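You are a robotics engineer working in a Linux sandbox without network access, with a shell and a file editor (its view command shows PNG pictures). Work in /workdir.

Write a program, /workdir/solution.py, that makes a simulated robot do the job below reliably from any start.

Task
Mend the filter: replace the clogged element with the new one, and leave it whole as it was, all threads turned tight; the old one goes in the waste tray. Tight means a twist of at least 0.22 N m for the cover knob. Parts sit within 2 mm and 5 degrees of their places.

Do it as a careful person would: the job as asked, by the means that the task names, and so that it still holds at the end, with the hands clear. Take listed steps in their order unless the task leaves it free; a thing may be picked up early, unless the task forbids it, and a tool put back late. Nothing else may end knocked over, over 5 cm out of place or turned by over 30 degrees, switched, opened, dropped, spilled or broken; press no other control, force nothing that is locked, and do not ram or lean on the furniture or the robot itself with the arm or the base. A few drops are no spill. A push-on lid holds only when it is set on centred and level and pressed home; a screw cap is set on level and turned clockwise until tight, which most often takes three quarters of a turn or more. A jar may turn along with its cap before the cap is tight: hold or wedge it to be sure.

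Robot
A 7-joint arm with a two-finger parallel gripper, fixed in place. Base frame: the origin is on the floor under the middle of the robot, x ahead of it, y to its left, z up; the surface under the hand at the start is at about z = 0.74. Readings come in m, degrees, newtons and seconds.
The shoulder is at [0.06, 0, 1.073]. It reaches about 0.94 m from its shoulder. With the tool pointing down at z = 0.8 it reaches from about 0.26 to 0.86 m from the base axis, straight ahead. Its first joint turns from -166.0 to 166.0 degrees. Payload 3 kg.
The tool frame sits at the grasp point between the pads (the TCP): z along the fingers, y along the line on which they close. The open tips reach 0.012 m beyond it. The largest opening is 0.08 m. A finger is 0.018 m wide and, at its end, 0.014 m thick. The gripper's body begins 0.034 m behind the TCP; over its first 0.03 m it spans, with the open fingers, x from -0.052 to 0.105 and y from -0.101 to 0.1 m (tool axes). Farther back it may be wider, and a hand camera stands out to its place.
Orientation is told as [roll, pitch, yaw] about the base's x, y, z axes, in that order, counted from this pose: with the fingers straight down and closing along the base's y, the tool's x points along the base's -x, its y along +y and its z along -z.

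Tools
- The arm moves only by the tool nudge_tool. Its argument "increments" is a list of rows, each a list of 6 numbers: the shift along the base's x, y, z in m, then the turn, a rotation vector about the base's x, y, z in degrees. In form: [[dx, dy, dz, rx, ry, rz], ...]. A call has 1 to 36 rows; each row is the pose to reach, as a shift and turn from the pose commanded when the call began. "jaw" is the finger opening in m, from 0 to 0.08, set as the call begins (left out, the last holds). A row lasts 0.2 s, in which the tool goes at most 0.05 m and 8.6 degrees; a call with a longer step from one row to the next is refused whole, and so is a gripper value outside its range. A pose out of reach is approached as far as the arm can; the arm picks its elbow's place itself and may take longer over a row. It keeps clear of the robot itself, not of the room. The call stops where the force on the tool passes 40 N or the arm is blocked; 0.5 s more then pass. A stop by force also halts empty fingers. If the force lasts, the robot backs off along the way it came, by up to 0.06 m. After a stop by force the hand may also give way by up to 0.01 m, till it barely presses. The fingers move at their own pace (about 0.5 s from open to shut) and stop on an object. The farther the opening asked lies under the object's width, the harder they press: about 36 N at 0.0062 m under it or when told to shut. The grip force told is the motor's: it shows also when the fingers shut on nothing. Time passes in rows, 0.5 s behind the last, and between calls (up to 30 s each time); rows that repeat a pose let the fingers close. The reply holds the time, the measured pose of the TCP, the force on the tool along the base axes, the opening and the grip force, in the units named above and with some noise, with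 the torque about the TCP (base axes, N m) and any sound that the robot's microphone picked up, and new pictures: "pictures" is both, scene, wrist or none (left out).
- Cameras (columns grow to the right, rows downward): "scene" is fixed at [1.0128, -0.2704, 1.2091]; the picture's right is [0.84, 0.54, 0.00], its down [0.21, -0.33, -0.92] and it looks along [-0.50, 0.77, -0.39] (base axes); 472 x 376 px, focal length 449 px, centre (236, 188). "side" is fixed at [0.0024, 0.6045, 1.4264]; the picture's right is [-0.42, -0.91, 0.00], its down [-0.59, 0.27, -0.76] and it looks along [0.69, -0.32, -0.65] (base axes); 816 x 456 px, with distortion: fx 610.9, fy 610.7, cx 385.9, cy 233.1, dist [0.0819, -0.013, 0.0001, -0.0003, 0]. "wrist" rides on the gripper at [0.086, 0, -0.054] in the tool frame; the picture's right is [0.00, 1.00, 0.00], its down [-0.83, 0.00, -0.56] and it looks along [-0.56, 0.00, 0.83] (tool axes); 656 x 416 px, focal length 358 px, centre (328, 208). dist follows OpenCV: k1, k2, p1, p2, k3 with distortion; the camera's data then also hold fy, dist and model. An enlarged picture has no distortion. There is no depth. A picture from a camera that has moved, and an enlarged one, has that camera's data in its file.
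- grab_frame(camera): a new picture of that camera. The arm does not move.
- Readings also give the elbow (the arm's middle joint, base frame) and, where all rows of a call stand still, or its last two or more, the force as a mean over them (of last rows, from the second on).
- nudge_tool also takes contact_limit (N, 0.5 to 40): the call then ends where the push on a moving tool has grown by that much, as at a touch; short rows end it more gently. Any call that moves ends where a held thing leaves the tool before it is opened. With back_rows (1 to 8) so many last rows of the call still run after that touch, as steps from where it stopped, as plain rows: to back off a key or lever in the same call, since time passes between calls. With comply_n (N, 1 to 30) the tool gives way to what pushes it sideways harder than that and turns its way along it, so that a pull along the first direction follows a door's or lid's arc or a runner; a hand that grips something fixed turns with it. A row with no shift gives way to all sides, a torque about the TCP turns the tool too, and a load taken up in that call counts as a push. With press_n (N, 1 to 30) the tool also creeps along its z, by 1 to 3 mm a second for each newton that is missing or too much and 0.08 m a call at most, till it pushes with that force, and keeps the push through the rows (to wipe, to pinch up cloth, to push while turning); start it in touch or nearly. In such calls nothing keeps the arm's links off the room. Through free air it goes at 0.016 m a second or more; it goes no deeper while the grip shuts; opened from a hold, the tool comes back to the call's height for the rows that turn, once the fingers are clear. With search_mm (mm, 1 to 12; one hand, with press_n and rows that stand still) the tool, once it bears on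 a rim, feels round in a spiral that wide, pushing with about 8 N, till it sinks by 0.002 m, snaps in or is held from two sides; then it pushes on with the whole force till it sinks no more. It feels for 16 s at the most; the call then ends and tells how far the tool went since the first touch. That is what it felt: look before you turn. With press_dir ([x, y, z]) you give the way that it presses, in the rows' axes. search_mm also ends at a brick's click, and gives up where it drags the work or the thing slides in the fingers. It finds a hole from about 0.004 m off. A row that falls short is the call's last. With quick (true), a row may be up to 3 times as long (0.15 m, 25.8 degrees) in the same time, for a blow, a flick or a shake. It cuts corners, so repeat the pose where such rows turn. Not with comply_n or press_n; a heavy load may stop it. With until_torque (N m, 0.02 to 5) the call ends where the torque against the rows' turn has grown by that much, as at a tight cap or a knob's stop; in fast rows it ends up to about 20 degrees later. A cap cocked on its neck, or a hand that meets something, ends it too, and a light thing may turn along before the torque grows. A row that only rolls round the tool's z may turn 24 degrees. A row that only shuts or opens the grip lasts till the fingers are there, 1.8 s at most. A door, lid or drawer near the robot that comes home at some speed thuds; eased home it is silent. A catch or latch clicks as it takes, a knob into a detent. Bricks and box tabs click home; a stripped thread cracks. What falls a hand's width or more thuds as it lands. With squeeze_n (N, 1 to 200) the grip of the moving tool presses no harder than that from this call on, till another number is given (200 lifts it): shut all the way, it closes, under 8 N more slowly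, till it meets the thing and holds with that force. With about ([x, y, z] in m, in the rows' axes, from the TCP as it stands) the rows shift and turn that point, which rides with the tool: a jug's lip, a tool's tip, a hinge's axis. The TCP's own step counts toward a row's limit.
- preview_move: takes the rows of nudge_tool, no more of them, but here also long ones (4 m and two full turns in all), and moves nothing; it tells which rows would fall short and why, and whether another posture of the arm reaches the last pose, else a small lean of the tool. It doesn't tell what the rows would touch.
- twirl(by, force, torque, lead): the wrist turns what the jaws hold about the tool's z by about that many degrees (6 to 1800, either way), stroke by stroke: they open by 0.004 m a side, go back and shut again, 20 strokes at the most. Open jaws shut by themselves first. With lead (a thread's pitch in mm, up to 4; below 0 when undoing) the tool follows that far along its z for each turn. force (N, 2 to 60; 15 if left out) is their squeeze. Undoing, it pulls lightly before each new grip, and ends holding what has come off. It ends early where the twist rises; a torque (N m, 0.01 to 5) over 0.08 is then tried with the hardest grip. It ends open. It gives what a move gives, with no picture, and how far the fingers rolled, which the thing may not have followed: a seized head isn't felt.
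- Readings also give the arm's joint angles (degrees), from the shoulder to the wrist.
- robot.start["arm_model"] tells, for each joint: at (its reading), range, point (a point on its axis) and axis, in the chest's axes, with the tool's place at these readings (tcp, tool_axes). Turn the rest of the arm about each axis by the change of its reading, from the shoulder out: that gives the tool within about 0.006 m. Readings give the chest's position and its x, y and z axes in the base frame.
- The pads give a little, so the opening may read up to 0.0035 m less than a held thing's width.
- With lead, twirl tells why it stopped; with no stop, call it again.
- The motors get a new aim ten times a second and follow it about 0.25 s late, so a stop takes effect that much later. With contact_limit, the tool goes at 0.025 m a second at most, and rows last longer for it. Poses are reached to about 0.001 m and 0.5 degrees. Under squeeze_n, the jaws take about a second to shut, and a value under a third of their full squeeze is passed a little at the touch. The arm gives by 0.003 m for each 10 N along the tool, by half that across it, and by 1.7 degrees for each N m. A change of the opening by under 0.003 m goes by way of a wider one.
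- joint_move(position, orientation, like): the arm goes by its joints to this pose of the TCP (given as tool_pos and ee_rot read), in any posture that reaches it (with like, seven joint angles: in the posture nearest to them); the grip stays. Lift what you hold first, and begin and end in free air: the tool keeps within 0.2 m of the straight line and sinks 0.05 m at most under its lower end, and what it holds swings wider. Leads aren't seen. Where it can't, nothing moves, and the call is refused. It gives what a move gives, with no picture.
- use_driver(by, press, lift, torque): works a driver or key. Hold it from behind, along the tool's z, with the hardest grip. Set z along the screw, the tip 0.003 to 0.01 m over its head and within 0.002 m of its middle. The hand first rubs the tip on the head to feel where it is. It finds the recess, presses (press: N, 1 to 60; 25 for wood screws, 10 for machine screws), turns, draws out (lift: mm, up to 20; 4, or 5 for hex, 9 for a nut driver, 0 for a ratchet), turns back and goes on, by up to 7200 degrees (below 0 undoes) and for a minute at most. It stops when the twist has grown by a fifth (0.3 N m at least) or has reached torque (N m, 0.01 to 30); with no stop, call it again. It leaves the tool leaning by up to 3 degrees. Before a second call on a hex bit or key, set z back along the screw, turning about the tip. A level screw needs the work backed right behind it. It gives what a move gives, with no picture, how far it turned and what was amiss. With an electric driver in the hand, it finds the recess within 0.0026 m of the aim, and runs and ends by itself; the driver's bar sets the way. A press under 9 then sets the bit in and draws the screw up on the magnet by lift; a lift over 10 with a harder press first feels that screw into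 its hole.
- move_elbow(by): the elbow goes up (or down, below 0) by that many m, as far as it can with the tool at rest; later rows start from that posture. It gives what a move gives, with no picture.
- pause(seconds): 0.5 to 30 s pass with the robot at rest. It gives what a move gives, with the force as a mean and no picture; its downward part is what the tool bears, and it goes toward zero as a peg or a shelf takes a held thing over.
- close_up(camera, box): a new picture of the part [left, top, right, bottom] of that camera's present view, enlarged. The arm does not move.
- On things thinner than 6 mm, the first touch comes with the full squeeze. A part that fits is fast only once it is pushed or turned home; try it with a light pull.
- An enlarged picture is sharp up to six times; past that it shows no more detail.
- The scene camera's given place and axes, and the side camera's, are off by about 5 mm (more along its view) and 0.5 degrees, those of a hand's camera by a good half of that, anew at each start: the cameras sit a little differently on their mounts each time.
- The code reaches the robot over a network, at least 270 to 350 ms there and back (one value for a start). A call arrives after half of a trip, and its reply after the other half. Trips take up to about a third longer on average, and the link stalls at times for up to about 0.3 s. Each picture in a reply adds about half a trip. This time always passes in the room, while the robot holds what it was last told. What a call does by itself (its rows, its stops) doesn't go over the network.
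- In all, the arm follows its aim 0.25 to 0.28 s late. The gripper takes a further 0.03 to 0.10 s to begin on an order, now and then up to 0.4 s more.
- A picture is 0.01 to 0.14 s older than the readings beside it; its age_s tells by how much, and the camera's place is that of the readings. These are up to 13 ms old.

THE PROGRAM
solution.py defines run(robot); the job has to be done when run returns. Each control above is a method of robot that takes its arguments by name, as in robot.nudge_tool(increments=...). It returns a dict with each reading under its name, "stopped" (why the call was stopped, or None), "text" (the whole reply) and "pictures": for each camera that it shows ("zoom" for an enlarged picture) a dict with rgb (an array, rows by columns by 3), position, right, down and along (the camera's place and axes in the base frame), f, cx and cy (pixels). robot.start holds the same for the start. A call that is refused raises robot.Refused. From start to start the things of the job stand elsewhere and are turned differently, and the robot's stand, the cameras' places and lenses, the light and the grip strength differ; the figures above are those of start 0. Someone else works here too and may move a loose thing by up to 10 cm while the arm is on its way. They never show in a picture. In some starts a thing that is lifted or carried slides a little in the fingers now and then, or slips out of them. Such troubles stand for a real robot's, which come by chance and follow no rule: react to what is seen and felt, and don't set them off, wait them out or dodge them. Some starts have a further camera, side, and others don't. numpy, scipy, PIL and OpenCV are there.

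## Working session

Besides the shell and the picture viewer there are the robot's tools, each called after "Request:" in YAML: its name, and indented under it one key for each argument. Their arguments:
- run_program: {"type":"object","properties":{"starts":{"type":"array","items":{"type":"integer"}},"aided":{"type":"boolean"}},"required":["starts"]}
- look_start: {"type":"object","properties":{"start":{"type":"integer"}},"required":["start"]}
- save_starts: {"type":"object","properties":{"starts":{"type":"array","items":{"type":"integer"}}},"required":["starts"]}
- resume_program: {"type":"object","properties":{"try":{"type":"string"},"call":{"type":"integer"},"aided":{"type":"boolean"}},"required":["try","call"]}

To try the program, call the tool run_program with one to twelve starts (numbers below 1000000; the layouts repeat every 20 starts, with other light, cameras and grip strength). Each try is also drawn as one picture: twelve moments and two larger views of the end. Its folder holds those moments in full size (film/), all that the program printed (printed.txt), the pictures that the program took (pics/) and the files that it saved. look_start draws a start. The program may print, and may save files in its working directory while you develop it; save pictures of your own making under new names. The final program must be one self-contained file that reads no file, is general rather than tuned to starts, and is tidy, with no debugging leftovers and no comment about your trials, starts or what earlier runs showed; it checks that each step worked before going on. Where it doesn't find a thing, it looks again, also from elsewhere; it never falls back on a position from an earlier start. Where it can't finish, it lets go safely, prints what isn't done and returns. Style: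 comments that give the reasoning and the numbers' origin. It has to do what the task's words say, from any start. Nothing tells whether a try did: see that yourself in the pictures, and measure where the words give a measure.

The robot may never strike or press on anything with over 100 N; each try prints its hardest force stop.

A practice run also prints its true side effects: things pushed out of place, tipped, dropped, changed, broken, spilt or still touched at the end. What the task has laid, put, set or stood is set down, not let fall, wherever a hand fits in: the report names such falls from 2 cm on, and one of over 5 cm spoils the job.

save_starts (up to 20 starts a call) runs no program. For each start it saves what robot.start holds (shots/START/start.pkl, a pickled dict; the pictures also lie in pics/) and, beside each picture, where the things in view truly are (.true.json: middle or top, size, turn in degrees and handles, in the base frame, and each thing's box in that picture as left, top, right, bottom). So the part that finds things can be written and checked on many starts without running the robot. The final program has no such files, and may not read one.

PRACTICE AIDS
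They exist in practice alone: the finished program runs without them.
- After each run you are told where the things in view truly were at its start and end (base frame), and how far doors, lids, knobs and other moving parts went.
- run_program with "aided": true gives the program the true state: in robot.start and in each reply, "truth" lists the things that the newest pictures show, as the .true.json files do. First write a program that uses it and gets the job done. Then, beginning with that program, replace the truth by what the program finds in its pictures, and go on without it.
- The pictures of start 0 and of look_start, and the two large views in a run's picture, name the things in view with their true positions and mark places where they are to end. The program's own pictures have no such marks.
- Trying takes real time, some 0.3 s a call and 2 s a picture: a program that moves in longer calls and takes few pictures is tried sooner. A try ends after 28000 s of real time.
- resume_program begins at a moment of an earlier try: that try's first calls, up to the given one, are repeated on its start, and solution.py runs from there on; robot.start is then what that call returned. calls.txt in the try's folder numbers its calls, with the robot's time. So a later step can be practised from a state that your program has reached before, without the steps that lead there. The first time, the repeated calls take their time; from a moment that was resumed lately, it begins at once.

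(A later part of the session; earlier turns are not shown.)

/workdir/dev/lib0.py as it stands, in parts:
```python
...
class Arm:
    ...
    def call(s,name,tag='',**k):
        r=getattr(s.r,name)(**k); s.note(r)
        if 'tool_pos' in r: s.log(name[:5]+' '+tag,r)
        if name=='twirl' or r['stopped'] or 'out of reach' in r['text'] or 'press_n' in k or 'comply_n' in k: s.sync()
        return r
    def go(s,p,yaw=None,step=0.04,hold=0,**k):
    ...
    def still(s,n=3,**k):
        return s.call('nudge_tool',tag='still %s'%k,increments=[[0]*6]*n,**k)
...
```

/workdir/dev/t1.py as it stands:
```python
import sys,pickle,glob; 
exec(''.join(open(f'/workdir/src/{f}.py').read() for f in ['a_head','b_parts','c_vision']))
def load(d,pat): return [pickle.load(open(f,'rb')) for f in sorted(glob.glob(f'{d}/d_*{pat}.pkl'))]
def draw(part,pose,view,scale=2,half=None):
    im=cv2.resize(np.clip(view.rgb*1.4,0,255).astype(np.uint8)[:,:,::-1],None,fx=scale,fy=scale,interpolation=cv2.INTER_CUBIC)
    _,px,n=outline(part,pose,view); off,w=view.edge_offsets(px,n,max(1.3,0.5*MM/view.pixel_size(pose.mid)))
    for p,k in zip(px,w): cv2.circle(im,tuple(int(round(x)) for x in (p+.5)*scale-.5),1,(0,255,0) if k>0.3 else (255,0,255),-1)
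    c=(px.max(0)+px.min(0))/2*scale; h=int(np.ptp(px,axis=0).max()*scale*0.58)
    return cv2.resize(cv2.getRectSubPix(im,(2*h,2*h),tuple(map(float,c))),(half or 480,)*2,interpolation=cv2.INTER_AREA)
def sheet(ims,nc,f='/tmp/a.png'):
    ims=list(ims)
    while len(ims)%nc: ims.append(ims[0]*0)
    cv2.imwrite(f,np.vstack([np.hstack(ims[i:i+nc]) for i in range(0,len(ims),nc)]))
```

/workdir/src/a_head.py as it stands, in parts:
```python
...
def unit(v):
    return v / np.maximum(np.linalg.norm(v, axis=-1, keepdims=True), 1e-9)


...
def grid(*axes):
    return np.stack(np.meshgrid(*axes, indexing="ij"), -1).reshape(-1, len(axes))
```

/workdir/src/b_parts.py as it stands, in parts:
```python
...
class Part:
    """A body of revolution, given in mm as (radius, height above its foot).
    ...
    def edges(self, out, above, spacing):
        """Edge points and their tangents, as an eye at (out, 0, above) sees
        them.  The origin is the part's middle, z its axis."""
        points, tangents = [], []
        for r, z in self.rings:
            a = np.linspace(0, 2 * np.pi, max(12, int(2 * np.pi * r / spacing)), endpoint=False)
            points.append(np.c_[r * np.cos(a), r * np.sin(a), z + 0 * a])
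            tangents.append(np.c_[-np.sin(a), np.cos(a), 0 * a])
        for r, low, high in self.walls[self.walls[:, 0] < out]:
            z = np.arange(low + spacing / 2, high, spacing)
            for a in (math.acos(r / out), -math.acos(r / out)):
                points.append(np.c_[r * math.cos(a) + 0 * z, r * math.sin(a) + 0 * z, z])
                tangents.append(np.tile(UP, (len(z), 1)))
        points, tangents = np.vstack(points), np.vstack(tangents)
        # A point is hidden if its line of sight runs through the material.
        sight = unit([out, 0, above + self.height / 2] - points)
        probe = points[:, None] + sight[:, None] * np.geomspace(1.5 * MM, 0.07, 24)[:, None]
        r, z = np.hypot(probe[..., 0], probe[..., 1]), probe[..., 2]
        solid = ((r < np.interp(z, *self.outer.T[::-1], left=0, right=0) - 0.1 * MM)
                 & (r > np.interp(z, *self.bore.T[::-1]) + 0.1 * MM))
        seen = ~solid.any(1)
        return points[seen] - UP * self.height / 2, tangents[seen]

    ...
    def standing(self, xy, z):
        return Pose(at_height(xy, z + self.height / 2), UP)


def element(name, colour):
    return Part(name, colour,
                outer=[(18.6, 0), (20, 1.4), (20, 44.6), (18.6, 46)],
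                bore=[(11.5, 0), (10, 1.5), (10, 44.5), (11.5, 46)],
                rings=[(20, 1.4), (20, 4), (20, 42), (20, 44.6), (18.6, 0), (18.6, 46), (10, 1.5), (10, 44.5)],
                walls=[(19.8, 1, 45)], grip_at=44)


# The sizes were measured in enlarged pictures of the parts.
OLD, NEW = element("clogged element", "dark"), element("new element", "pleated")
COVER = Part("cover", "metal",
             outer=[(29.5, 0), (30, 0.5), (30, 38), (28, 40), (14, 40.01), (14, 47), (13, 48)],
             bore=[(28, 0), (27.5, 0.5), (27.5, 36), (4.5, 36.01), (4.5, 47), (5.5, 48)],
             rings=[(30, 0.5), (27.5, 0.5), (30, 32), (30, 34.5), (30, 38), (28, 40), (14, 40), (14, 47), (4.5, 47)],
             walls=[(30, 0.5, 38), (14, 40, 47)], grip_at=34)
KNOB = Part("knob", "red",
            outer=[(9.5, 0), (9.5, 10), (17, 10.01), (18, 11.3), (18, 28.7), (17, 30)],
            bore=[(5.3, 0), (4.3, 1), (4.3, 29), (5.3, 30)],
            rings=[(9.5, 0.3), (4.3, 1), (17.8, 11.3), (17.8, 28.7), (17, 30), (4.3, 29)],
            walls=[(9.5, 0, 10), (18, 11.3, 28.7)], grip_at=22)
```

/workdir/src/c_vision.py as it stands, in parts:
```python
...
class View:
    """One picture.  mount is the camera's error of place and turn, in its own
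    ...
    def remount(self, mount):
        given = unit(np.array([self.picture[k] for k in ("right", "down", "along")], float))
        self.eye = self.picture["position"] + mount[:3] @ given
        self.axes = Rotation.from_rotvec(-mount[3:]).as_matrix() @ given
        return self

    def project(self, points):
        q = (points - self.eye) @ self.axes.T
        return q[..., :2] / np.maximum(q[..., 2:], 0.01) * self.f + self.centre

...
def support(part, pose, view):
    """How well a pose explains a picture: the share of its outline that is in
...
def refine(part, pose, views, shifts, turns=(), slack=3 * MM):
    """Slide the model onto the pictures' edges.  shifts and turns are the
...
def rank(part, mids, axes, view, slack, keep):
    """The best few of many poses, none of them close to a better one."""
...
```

View /tmp/a.png

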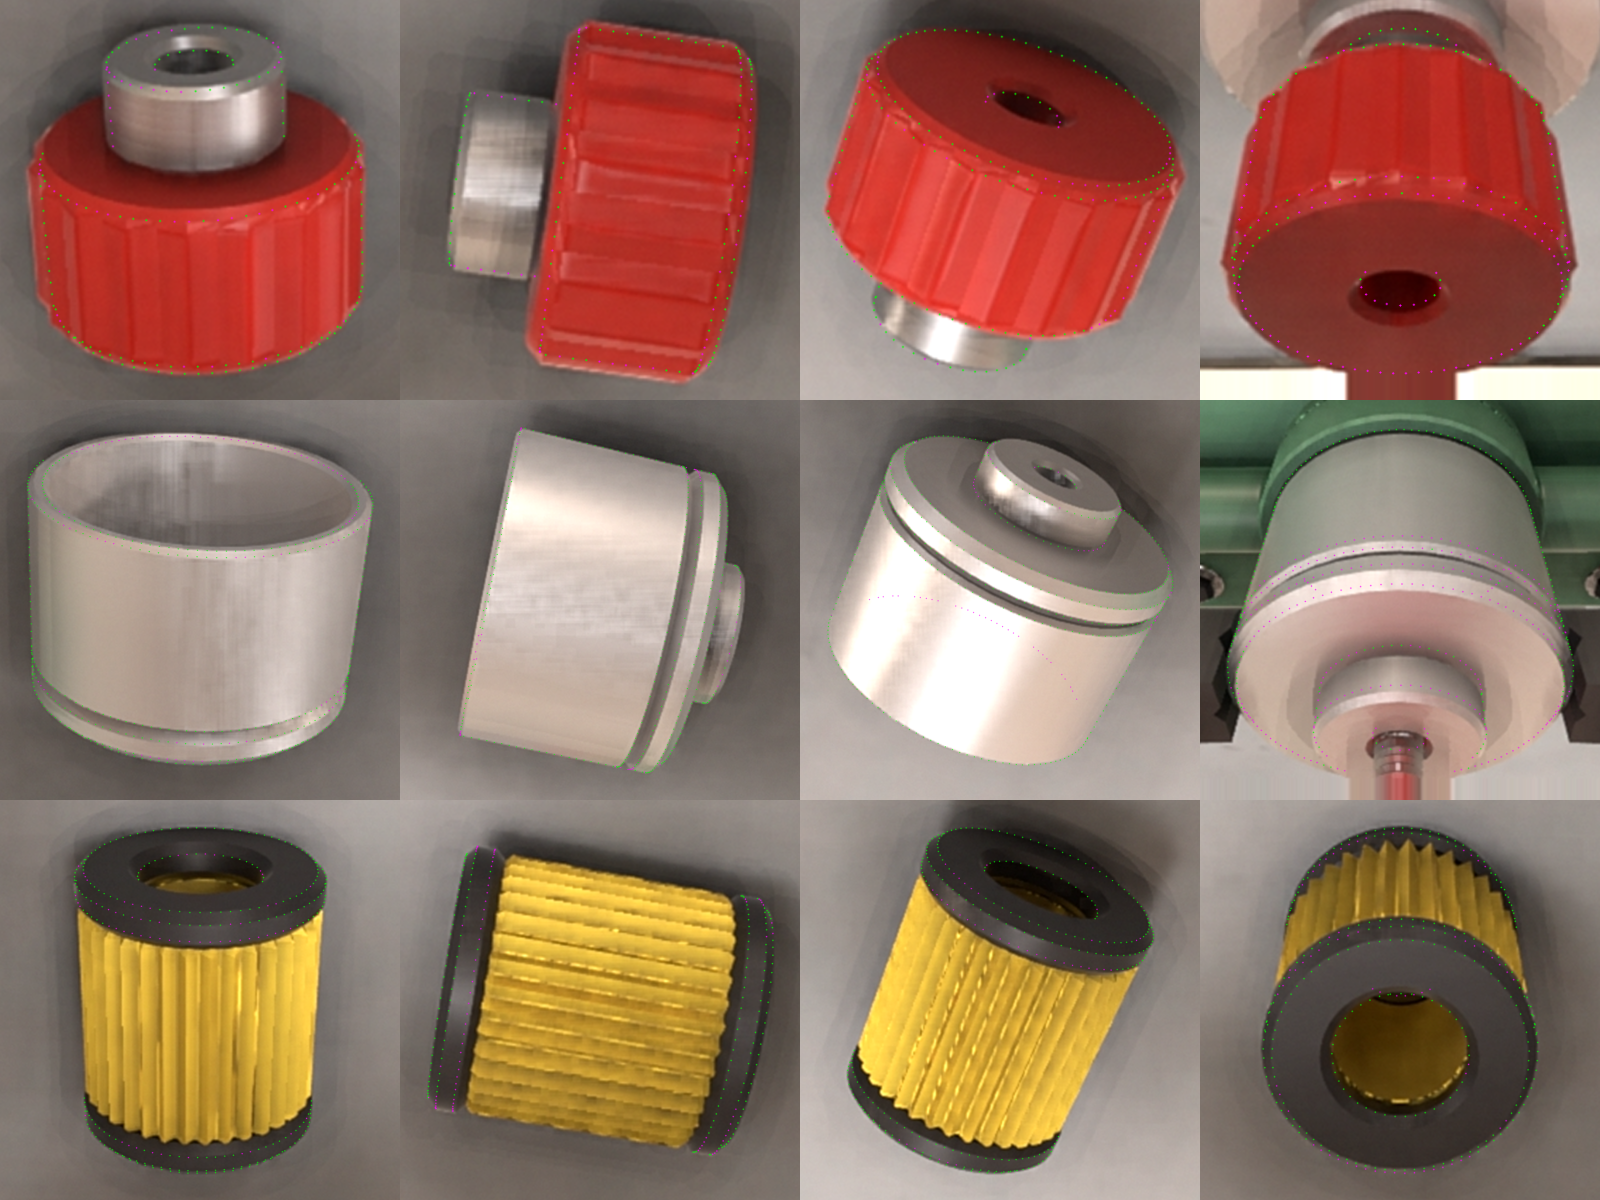

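```bash
cd /workdir; python3 - <<'E'
import pickle
for i in range(20):
    s=pickle.load(open(f'shots/{i}/start.pkl','rb'))
    print(i,{k:(p['rgb'].shape[:2],round(p['f']),p['cx'],p['cy'],'dist' in p) for k,p in s['pictures'].items() if k!='side'})
print(s['arm_model']); print(s.keys())
s=open('src/b_parts.py').read()
s=s.replace('(20, 4), (20, 42)','(20, 4.5), (20, 41.5)').replace('walls=[(19.8, 1, 45)]','walls=[(20, 1, 45)]').replace('(30, 34.5)','(30, 35)')
s=s.replace('rings=[(30, 0.5), (27.5, 0.5)','rings=[(30, 0.7), (27.7, 0.3)').replace('bore=[(28, 0), (27.5, 0.5), (27.5, 36)','bore=[(27.7, 0), (27.7, 36)')
i=s.index('KNOB = Part')
s=s[:i]+'''KNOB = Part("knob", "red",
            outer=[(9, 0), (10, 1), (10, 10), (17, 10.01), (18.2, 11.4), (18.2, 28.6), (17, 30)],
            bore=[(5.3, 0), (4.3, 1), (4.3, 29), (5.3, 30)],
            rings=[(10, 1), (4.3, 1), (18.2, 11.4), (18.2, 28.6), (17.1, 30), (4.3, 29)],
            walls=[(10, 1, 10), (18.3, 11.4, 28.6)], grip_at=22)
'''
s=s.replace('np.geomspace(1.5 * MM, 0.07, 24)','np.geomspace(1.5 * MM, 0.07, 40)')
open('src/b_parts.py','w').write(s)
E
cat > dev/t7.py <<'E'
exec(open('/workdir/dev/t1.py').read())
D='/workdir/runs/011_start3'; X,Y,Z=np.eye(3)
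x=np.load('/tmp/x3.npy'); c=x[6:8]
obs=[]
for part,z,tag,key in [(KNOB,0.818,'survey','pic'),(KNOB,0.818,'cal','zoom'),(KNOB,0.818,'cal','pic'),(KNOB,0.818,'knob_open','pic'),(COVER,0.77,'cover_on','zoom'),(COVER,0.77,'cover_open','pic'),(COVER,0.77,'cover_seated','pic')]:
    for d in load(D,tag):
        v=View(d[key],x[:6]); p0=part.standing(c,z)
        cands=p0.mid+grid(*[np.arange(-3,3.1,0.5)*MM]*2)@v.axes[:2]
        p=rank(part,cands,np.tile(UP,(len(cands),1)),v,0.4*MM,1)[0]
        p=refine(part,p,[v],np.eye(3)*0.01,slack=0.8*MM)
        ray=unit(p0.mid-v.eye); e=p.mid-p0.mid
        print(tag,key,np.round(d['rot']),'cam',np.round(1000*np.array([e@v.axes[0],e@np.cross(ray,v.axes[0]),e@ray]),2),'px',v.project(p.mid).round(),np.round(support(part,p,v),2))
        obs.append((v,v.axes@(p.mid-v.eye),p0.mid[2]))
def f(x):
    e=[x[:3]/0.003,x[3:6]/0.005]
    for v,s,z in obs:
        q=v.remount(x[:6]).axes@(np.r_[x[6:8],z+x[8]]-v.eye)
        e.append([*((q[:2]/q[2]-s[:2]/s[2])*s[2]/0.0001),(q[2]-s[2])/0.002])
    return np.concatenate(e)
s=least_squares(f,np.r_[x[:8],0],x_scale=0.001); x=s.x;print(np.round(x[:3]*1000,2),np.degrees(x[3:6]).round(2),x[6:].round(5)); print(s.fun[6:].reshape(-1,3).T.round(1))
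E
python3 dev/t7.py
```

```text
0 {'scene': ((376, 472), 449, 236.0, 188.0, False), 'wrist': ((416, 656), 358, 328.0, 208.0, False)}
1 {'scene': ((376, 472), 501, 236.0, 188.0, False), 'wrist': ((416, 656), 358, 328.0, 208.0, False)}
2 {'scene': ((376, 472), 516, 236.0, 188.0, False), 'wrist': ((416, 656), 358, 328.0, 208.0, False)}
3 {'scene': ((376, 472), 443, 236.0, 188.0, False), 'wrist': ((416, 656), 358, 328.0, 208.0, False)}
4 {'scene': ((376, 472), 432, 236.0, 188.0, False), 'wrist': ((416, 656), 358, 328.0, 208.0, False)}
5 {'scene': ((376, 472), 457, 236.0, 188.0, False), 'wrist': ((416, 656), 358, 328.0, 208.0, False)}
6 {'scene': ((376, 472), 498, 236.0, 188.0, False), 'wrist': ((416, 656), 358, 328.0, 208.0, False)}
7 {'scene': ((376, 472), 419, 236.0, 188.0, False), 'wrist': ((416, 656), 358, 328.0, 208.0, False)}
8 {'scene': ((376, 472), 501, 236.0, 188.0, False), 'wrist': ((416, 656), 358, 328.0, 208.0, False)}
9 {'scene': ((376, 472), 516, 236.0, 188.0, False), 'wrist': ((416, 656), 358, 328.0, 208.0, False)}
10 {'scene': ((376, 472), 414, 236.0, 188.0, False), 'wrist': ((416, 656), 358, 328.0, 208.0, False)}
11 {'scene': ((376, 472), 446, 236.0, 188.0, False), 'wrist': ((416, 656), 358, 328.0, 208.0, False)}
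12 {'scene': ((376, 472), 469, 236.0, 188.0, False), 'wrist': ((416, 656), 358, 328.0, 208.0, False)}
13 {'scene': ((376, 472), 516, 236.0, 188.0, False), 'wrist': ((416, 656), 358, 328.0, 208.0, False)}
14 {'scene': ((376, 472), 424, 236.0, 188.0, False), 'wrist': ((416, 656), 358, 328.0, 208.0, False)}
15 {'scene': ((376, 472), 486, 236.0, 188.0, False), 'wrist': ((416, 656), 358, 328.0, 208.0, False)}
16 {'scene': ((376, 472), 516, 236.0, 188.0, False), 'wrist': ((416, 656), 358, 328.0, 208.0, False)}
17 {'scene': ((376, 472), 443, 236.0, 188.0, False), 'wrist': ((416, 656), 358, 328.0, 208.0, False)}
18 {'scene': ((376, 472), 479, 236.0, 188.0, False), 'wrist': ((416, 656), 358, 328.0, 208.0, False)}
19 {'scene': ((376, 472), 516, 236.0, 188.0, False), 'wrist': ((416, 656), 358, 328.0, 208.0, False)}
{'at': [11.64, -26.66, -43.0, 130.69, -18.9, 70.53, -21.62], 'range': [[-164.0, 164.0], [-99.0, 99.0], [-164.0, 164.0], [6.0, 174.0], [-164.0, 164.0], [-33.0, 179.0], [-209.0, 119.0]], 'point': [[0.06, 0.0, 0.0], [0.06, 0.0, 0.0], [-0.0789, -0.0286, 0.2824], [-0.0147, -0.0728, 0.3095], [0.3361, -0.2408, 0.2548], [0.3361, -0.2408, 0.2548], [0.4179, -0.2731, 0.1478]], 'axis': [[0.0, 0.0, 1.0], [-0.2017, 0.9794, 0.0], [-0.4395, -0.0905, 0.8937], [0.4494, 0.8393, 0.3061], [0.8763, -0.3475, -0.3338], [0.3689, 0.9295, 0.0007], [-0.0002, 0.0009, -1.0]], 'slides': [False, False, False, False, False, False, False], 'tcp': [0.4179, -0.2731, 0.0478], 'tool_axes': [[-1.0, 0.0004, 0.0002], [0.0004, 1.0, 0.0009], [-0.0002, 0.0009, -1.0]]}
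dict_keys(['stopped', 'text', 'clock', 'tool_pos', 'ee_rot', 'wrist_force', 'ft_torque', 'width', 'gripper_force', 'joint angles', 'elbow', 'chest position', 'chest axes', 'pictures', 'arm_model'])
survey pic [-0.  0.  0.] cam [0.57 0.47 2.83] px [326. 152.] [1.   0.81 0.92]
cal zoom [  0. -15.   0.] cam [ 0.01 -0.06  0.43] px [324. 255.] [1.   0.78 0.99]
cal zoom [ -0. -46.   0.] cam [-0.35 -0.37 -1.1 ] px [324. 272.] [1.   0.74 0.81]
cal zoom [  0. -15.  -0.] cam [0.13 0.04 0.65] px [327. 255.] [1.   0.78 0.99]
cal zoom [ 0.  0. 70.] cam [ 0.03  0.04 -0.06] px [326. 241.] [1.   0.88 0.98]
cal zoom [ 0. 25.  0.] cam [ 0.04  0.07 -0.55] px [326. 204.] [1.   0.95 0.85]
cal zoom [  0.   0. -70.] cam [ 0.06 -0.06 -0.1 ] px [322. 236.] [1.   0.87 0.98]
cal zoom [-0. -0.  0.] cam [ 0.1  -0.08  0.47] px [326. 237.] [1.   0.84 0.98]
cal zoom [ -0.   0. 160.] cam [-0.01  0.06 -0.56] px [321. 241.] [1.   0.8  0.97]
cal pic [  0. -15.   0.] cam [-0.13 -0.15  1.18] px [325. 177.] [1.   0.79 0.97]
cal pic [ -0. -46.   0.] cam [-0.09 -0.63  0.01] px [326. 183.] [1.   0.66 0.76]
cal pic [  0. -15.  -0.] cam [0.05 0.01 1.1 ] px [325. 178.] [1.   0.78 0.97]
cal pic [ 0.  0. 70.] cam [ 0.1  -0.03  0.54] px [324. 172.] [1.   0.85 0.96]
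cal pic [ 0. 25.  0.] cam [-0.02  0.04  0.27] px [324. 155.] [1.   0.79 0.68]
cal pic [  0.   0. -70.] cam [ 0.06 -0.09  0.01] px [325. 171.] [1.   0.85 0.94]
cal pic [-0. -0.  0.] cam [ 0.14 -0.15  0.82] px [325. 171.] [1.   0.86 0.96]
cal pic [ -0.   0. 160.] cam [-0.01 -0.01 -0.22] px [326. 171.] [1.   0.8  0.95]
knob_open pic [-0.  0.  0.] cam [-0.17  0.58 -0.16] px [324. 333.] [0.95 0.71 0.96]
cover_on zoom [  0. -15.  -0.] cam [ 0.02 -0.18  0.15] px [325. 187.] [1.   0.9  0.99]
cover_on zoom [  0. -45.  -0.] cam [-0.07  0.03  0.4 ] px [324. 178.] [1.   0.86 1.  ]
cover_on zoom [  0. -15.  -0.] cam [0.01 0.07 0.25] px [325. 186.] [1.   0.89 0.99]
cover_on zoom [ 0. -0. 70.] cam [ 0.05  0.12 -0.1 ] px [325. 195.] [1.   0.88 1.  ]
cover_on zoom [-0. 25. -0.] cam [ 0.04  0.03 -0.02] px [326. 201.] [1.   0.98 1.  ]
cover_on zoom [  0.  -0. -70.] cam [0.01 0.08 0.07] px [323. 191.] [1.   0.93 0.99]
cover_on zoom [0. 0. 0.] cam [-0.05 -0.04  0.03] px [325. 191.] [1.   0.91 1.  ]
cover_open pic [ 0.  0. -0.] cam [-0.11  0.35 -0.4 ] px [322. 315.] [0.99 0.85 0.99]
cover_seated pic [ 0. -0. -0.] cam [-0.1   0.87 -0.37] px [323. 316.] [1.   0.86 0.99]
[ 1.61  1.05 -2.3 ] [-0.1  -0.1  -0.22] [ 5.8965e-01 -4.9510e-02 -5.4000e-04]
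[[-2.7  0.2  4.3 -1.  -0.4 -0.7 -0.6 -1.   0.1  1.5  1.8 -0.3 -1.2 -0.2
  -0.6 -1.5  0.1  0.1  0.4  1.5  0.5 -0.2 -0.2  0.3  1.  -0.5 -0.5]
 [-1.8  0.   2.6 -0.9 -0.3  0.6  0.6  0.8 -0.6  0.9  5.2 -0.6  0.4  0.9
   0.9  1.6  0.1 -0.9  0.5 -3.2 -2.  -1.6  1.6 -1.2  0.2  0.9 -4.6]
 [-2.1 -1.  -0.4 -1.1 -0.7 -0.4 -0.7 -1.  -0.5 -1.4 -0.9 -1.3 -1.  -0.8
  -0.7 -1.1 -0.6 -0.6 -0.8 -1.1 -0.9 -0.7 -0.7 -0.8 -0.7 -0.6 -0.5]]
```

```bash
cd /workdir; cp solution.py dev/collect3.py; cat dev/lib0.py > solution.py; cat >> solution.py <<'E'
def run(robot):
    a=Arm(robot)
    Rt=lambda y,p: Rot.from_euler('yz',[p,y],degrees=True)
    def pv(p,y,pi):
        r=robot.preview_move(increments=[[float(x) for x in np.r_[np.array(p)-a.aim,(Rt(y,pi)*a.aimR.inv()).as_rotvec(degrees=True)]]])
        print(p,y,pi,{k:v for k,v in r.items() if k!='text'},r['text'][:330])
    a.go([0.55,-0.05,0.95],0)
    pv([0.5,0,0.78],0,0); pv([0.88,0,0.78],0,0); pv([0.88,0,0.78],0,-15); pv([0.7,0,0.76],0,55); pv([0.45,0,0.76],170,55); pv([0.45,0,0.76],-170,55)
    a.go([0.6,-0.45,1.05],0); r=a.go([0.8,-0.6,1.05],0); print(r['text'][-400:]); a.go([0.6,-0.3,1.05],0); a.still()
    print(a.last['elbow']); r=a.call('move_elbow',by=0.3); print(r['elbow'],r['joint angles']); a.still()
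E
```

```text
(no output)
```

Request:
run_program:
  starts: [3]
  aided: true

```text
start 3: the program ran to its end; ended at 20 s after 13 calls; force stops 0; side effects: none; picture: runs/012_start3/film.png
truly, at the start (base frame, m): new element middle [0.574, 0.167, 0.763], turned 96.0 degrees; filter cover middle [0.59, -0.05, 0.794], turned -90.0 degrees; cover knob middle [0.59, -0.05, 0.833], turned -90.0 degrees; waste tray inside top [0.66, -0.381, 0.744], turned -59.0 degrees
truly, at the end (base frame, m): new element middle [0.574, 0.167, 0.763], turned 96.0 degrees; filter cover middle [0.59, -0.05, 0.794], turned -90.0 degrees; cover knob middle [0.59, -0.05, 0.833], turned -90.0 degrees; waste tray inside top [0.66, -0.381, 0.744], turned -59.0 degrees; waste tray middle [0.66, -0.381, 0.755], turned -59.0 degrees
.0, 'tilt': 0, 'foot_top_z': [0.74, 1.005]}, {'name': 'waste tray', 'centre': [0.66, -0.381, 0.755], 'size': [0.15, 0.12, 0.03], 'yaw': -59.0, 'tilt': 0, 'foot_top_z': [0.74, 0.77]}], 'pictures': {}} every row is in reach
[0.45, 0, 0.76] -170 55 {'stopped': None, 'every row is in reach': '', 'truth': [{'name': 'new element', 'centre': [0.574, 0.167, 0.763], 'size': [0.04, 0.04, 0.046], 'yaw': 96.0, 'tilt': 0, 'foot_top_z': [0.74, 0.786]}, {'name': 'filter cover', 'centre': [0.59, -0.05, 0.794], 'size': [0.06, 0.06, 0.048], 'yaw': -90.0, 'tilt': 0, 'foot_top_z': [0.77, 0.818]}, {'name': 'cover knob', 'centre': [0.59, -0.05, 0.833], 'size': [0.036, 0.036, 0.03], 'yaw': -90.0, 'tilt': 0, 'foot_top_z': [0.818, 0.848]}, {'name': 'waste tray inside', 'top': [0.66, -0.381, 0.744], 'size': [0.144, 0.114], 'yaw': -59.0}, {'name': 'filter leaflet', 'centre': [0.911, -0.007, 0.873], 'size': [0.42, 0.193, 0.265], 'yaw': -89.0,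 'tilt': 0, 'foot_top_z': [0.74, 1.005]}, {'name': 'waste tray', 'centre': [0.66, -0.381, 0.755], 'size': [0.15, 0.12, 0.03], 'yaw': -59.0, 'tilt': 0, 'foot_top_z': [0.74, 0.77]}], 'pictures': {}} every row is in reach
nudge go [ 0.6  -0.45  1.05] 9.7 [0.6, -0.4501, 1.0501] [0.0, 0.0, 0.0] F [0.1, -0.7, 0.6] w 0.0801 0.0 |  
nudge go [ 0.8  -0.6   1.05] 11.8 [0.6645, -0.4976, 1.0501] [0.1, 0.0, 0.0] F [0.1, 0.7, -0.3] w 0.0801 0.1 |  ['out of reach, approached as far as the arm can: row 3 (row 3: the arm is stretched; short by 0.027 m and 0.0 degrees)']
dth: 0.0801
gripper_force: 0.1
joint angles: [-31.6, 61.8, -28.4, 27.4, 24.9, 93.7, -44.2]
elbow: [0.3053, -0.1961, 1.1586]
out of reach, approached as far as the arm can: row 3 (row 3: the arm is stretched; short by 0.027 m and 0.0 degrees)
joints allow a turn about the tool's z of: [160.0, -160.0]
chest position: [0.0, -0.0, 1.0731]
chest axes: [[1.0, 0.0, 0.0], [0.0, 1.0, 0.0], [0.0, 0.0, 1.0]]
nudge go [ 0.6  -0.3   1.05] 14.9 [0.6001, -0.3006, 1.0494] [0.0, 0.0, 0.0] F [-0.1, 0.5, -0.6] w 0.0801 0.0 |  
nudge still {} 16.4 [0.6, -0.3008, 1.0493] [0.0, 0.0, 0.0] F [0.1, -0.8, 1.3] w 0.0801 0.1 |  ['mean force: [-0.09, -0.06, -0.17]']
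[0.2227, -0.022, 1.356]
move_  17.9 [0.6, -0.301, 1.0495] [0.0, 0.0, 0.0] F [0.6, -0.9, 0.2] w 0.0801 0.0 |  ['out of reach, approached as far as the arm can: row 1']
[0.207, -0.0419, 1.3586] [-0.6, 15.1, -31.2, 104.5, 8.7, 62.7, -34.9]
nudge still {} 19.4 [0.6, -0.3008, 1.0493] [0.0, 0.0, 0.0] F [0.3, 0.5, 0.2] w 0.0801 0.0 |  ['mean force: [-0.11, -0.15, 0.3]']
```

```bash
cd /workdir; grep -v nudge runs/012_start3/printed.txt | head -6 | sed "s/'truth': .*'pictures'/…/" | cut -c1-700; python3 - <<'E'
import json,math,numpy as np
for i in range(20):
    T={}
    for c in ('scene','wrist','side'):
        try: j=json.load(open(f'shots/{i}/pics/000_{c}.true.json'))
        except Exception as e: continue
        for t in (j if isinstance(j,list) else j['things']): T[t['name']]=t
    k=np.array(T['cover knob']['centre'][:2]); f=T['cover knob']['yaw']+90; n=np.array([math.cos(math.radians(f)),math.sin(math.radians(f))]); l=np.array([-n[1],n[0]])
    rel=lambda name: np.round([(np.array(T[name]['centre'][:2])-k)@n,(np.array(T[name]['centre'][:2])-k)@l],2).tolist() if name in T else None
    print(i,k,'r %.2f az %d face %d'%(np.hypot(*k),math.degrees(math.atan2(k[1],k[0])),f),'new',rel('new element'),'r%.2f'%np.hypot(*T['new element']['centre'][:2]),'tray',rel('waste tray'),'r%.2f'%np.hypot(*T['waste tray']['centre'][:2]),'leaf',rel('filter leaflet'),T.get('filter leaflet',{}).get('yaw',0)+90-f)
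E
```

```text
[0.5, 0, 0.78] 0 0 {'stopped': None, 'every row is in reach': '', …: {}} every row is in reach
[0.88, 0, 0.78] 0 0 {'stopped': None, 'would fall short': 'row 1 (row 1: the arm is stretched; short by 0.019 m and 0.0 degrees; no clear posture reaches the last pose from here; it does with the tool turned by [0.0, -30.0, 0.0] degrees about the base axes)', …: {}} would fall short: row 1 (row 1: the arm is stretched; short by 0.019 m and 0.0 degrees; no clear posture reaches the last pose from here; it does with the tool turned by [0.0, -30.0, 0.0] degrees about the base axes)
[0.88, 0, 0.78] 0 -15 {'stopped': None, 'every row is in reach': '', …: {}} every row is in reach
[0.7, 0, 0.76] 0 55 {'stopped': None, 'would fall short': 'row 1 (row 1: the arm is stretched; short by 0.034 m and 8.0 degrees; no clear posture reaches the last pose from here; it does with the tool turned by [0.0, -30.0, 0.0] degrees about the base axes)', …: {}} would fall short: row 1 (row 1: the arm is stretched; short by 0.034 m and 8.0 degrees; no clear posture reaches the last pose from here; it does with the tool turned by [0.0, -30.0, 0.0] degrees about the base axes)
[0.45, 0, 0.76] 170 55 {'stopped': None, 'every row is in reach': '', …: {}} every row is in reach
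[0.45, 0, 0.76] -170 55 {'stopped': None, 'every row is in reach': '', …: {}} every row is in reachTraceback (most recent call last):
  File "<stdin>", line 10, in <module>
KeyError: 'waste tray'
```

```bash
cd /workdir; cat > dev/truth.py <<'E'
import json,math,numpy as np
def truth(i):
    T={}
    for c in ('scene','wrist','side'):
        try: j=json.load(open(f'/workdir/shots/{i%20}/pics/000_{c}.true.json'))
        except Exception as e: continue
        for t in (j if isinstance(j,list) else j['things']): T[t['name']]=t
    return T
if __name__=='__main__':
  for i in range(20):
    T=truth(i); T['tray']={'centre':T['waste tray inside']['top']}
    k=np.array(T['cover knob']['centre'][:2]); f=T['cover knob']['yaw']+90; n=np.array([math.cos(math.radians(f)),math.sin(math.radians(f))]); l=np.array([-n[1],n[0]])
    rel=lambda name: np.round([(np.array(T[name]['centre'][:2])-k)@n,(np.array(T[name]['centre'][:2])-k)@l],2).tolist() if name in T else None
    print(i,k,'r %.2f az %d face %d'%(np.hypot(*k),math.degrees(math.atan2(k[1],k[0])),f),'new',rel('new element'),'r%.2f'%np.hypot(*T['new element']['centre'][:2]),'tray',rel('tray'),'r%.2f'%np.hypot(*T['tray']['centre'][:2]),'leaf',rel('filter leaflet'),T.get('filter leaflet',{}).get('yaw',0)+90-f)
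E
python3 dev/truth.py
```

```text
0 [0.559 0.417] r 0.70 az 36 face 45 new [0.08, 0.14] r0.77 tray [-0.01, -0.21] r0.74 leaf None 45.0
1 [ 0.59 -0.05] r 0.59 az -4 face 0 new [-0.12, 0.19] r0.49 tray [-0.01, -0.23] r0.64 leaf [0.25, 0.11] -9.0
2 [0.488 0.417] r 0.64 az 40 face 45 new [-0.13, 0.33] r0.58 tray [-0.03, -0.28] r0.69 leaf None 45.0
3 [ 0.59 -0.05] r 0.59 az -4 face 0 new [-0.02, 0.22] r0.60 tray [0.07, -0.33] r0.76 leaf None 90.0
4 [0.594 0.311] r 0.67 az 27 face 45 new [0.14, 0.01] r0.80 tray [0.02, -0.36] r0.87 leaf None 45.0
5 [ 0.59 -0.15] r 0.61 az -14 face 0 new [-0.11, 0.36] r0.53 tray [-0.07, -0.27] r0.67 leaf None 90.0
6 [ 0.59 -0.15] r 0.61 az -14 face 0 new [0.12, 0.16] r0.71 tray [-0.05, -0.21] r0.65 leaf None 90.0
7 [ 0.59 -0.1 ] r 0.60 az -9 face 0 new [0.01, 0.18] r0.60 tray [0.0, -0.22] r0.67 leaf None 90.0
8 [0.59 0.  ] r 0.59 az 0 face 0 new [0.13, 0.35] r0.80 tray [-0.04, -0.33] r0.64 leaf None 90.0
9 [ 0.59 -0.2 ] r 0.62 az -18 face 0 new [-0.0, 0.18] r0.59 tray [0.03, -0.24] r0.76 leaf None 90.0
10 [0.488 0.488] r 0.69 az 45 face 45 new [0.02, 0.16] r0.73 tray [-0.07, -0.3] r0.69 leaf None 45.0
11 [0.488 0.417] r 0.64 az 40 face 45 new [0.01, 0.23] r0.67 tray [0.16, -0.3] r0.88 leaf [0.26, 0.1] -7.0
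12 [ 0.59 -0.05] r 0.59 az -4 face 0 new [0.01, 0.24] r0.63 tray [0.16, -0.3] r0.83 leaf None 90.0
13 [0.2  0.59] r 0.62 az 71 face 90 new [0.03, 0.16] r0.62 tray [0.01, -0.3] r0.78 leaf None 0.0
14 [0.452 0.453] r 0.64 az 45 face 45 new [-0.03, 0.35] r0.70 tray [-0.06, -0.25] r0.63 leaf None 45.0
15 [0.594 0.453] r 0.75 az 37 face 45 new [-0.12, 0.06] r0.63 tray [-0.03, -0.36] r0.84 leaf None 45.0
16 [0.2  0.64] r 0.67 az 72 face 90 new [0.02, 0.15] r0.66 tray [0.0, -0.28] r0.80 leaf None 0.0
17 [0.488 0.488] r 0.69 az 45 face 45 new [0.15, 0.08] r0.85 tray [0.05, -0.27] r0.79 leaf None 45.0
18 [0.523 0.382] r 0.65 az 36 face 45 new [0.1, 0.19] r0.75 tray [0.0, -0.36] r0.79 leaf None 45.0
19 [ 0.59 -0.05] r 0.59 az -4 face 0 new [0.01, 0.27] r0.64 tray [0.05, -0.24] r0.70 leaf None 90.0
```

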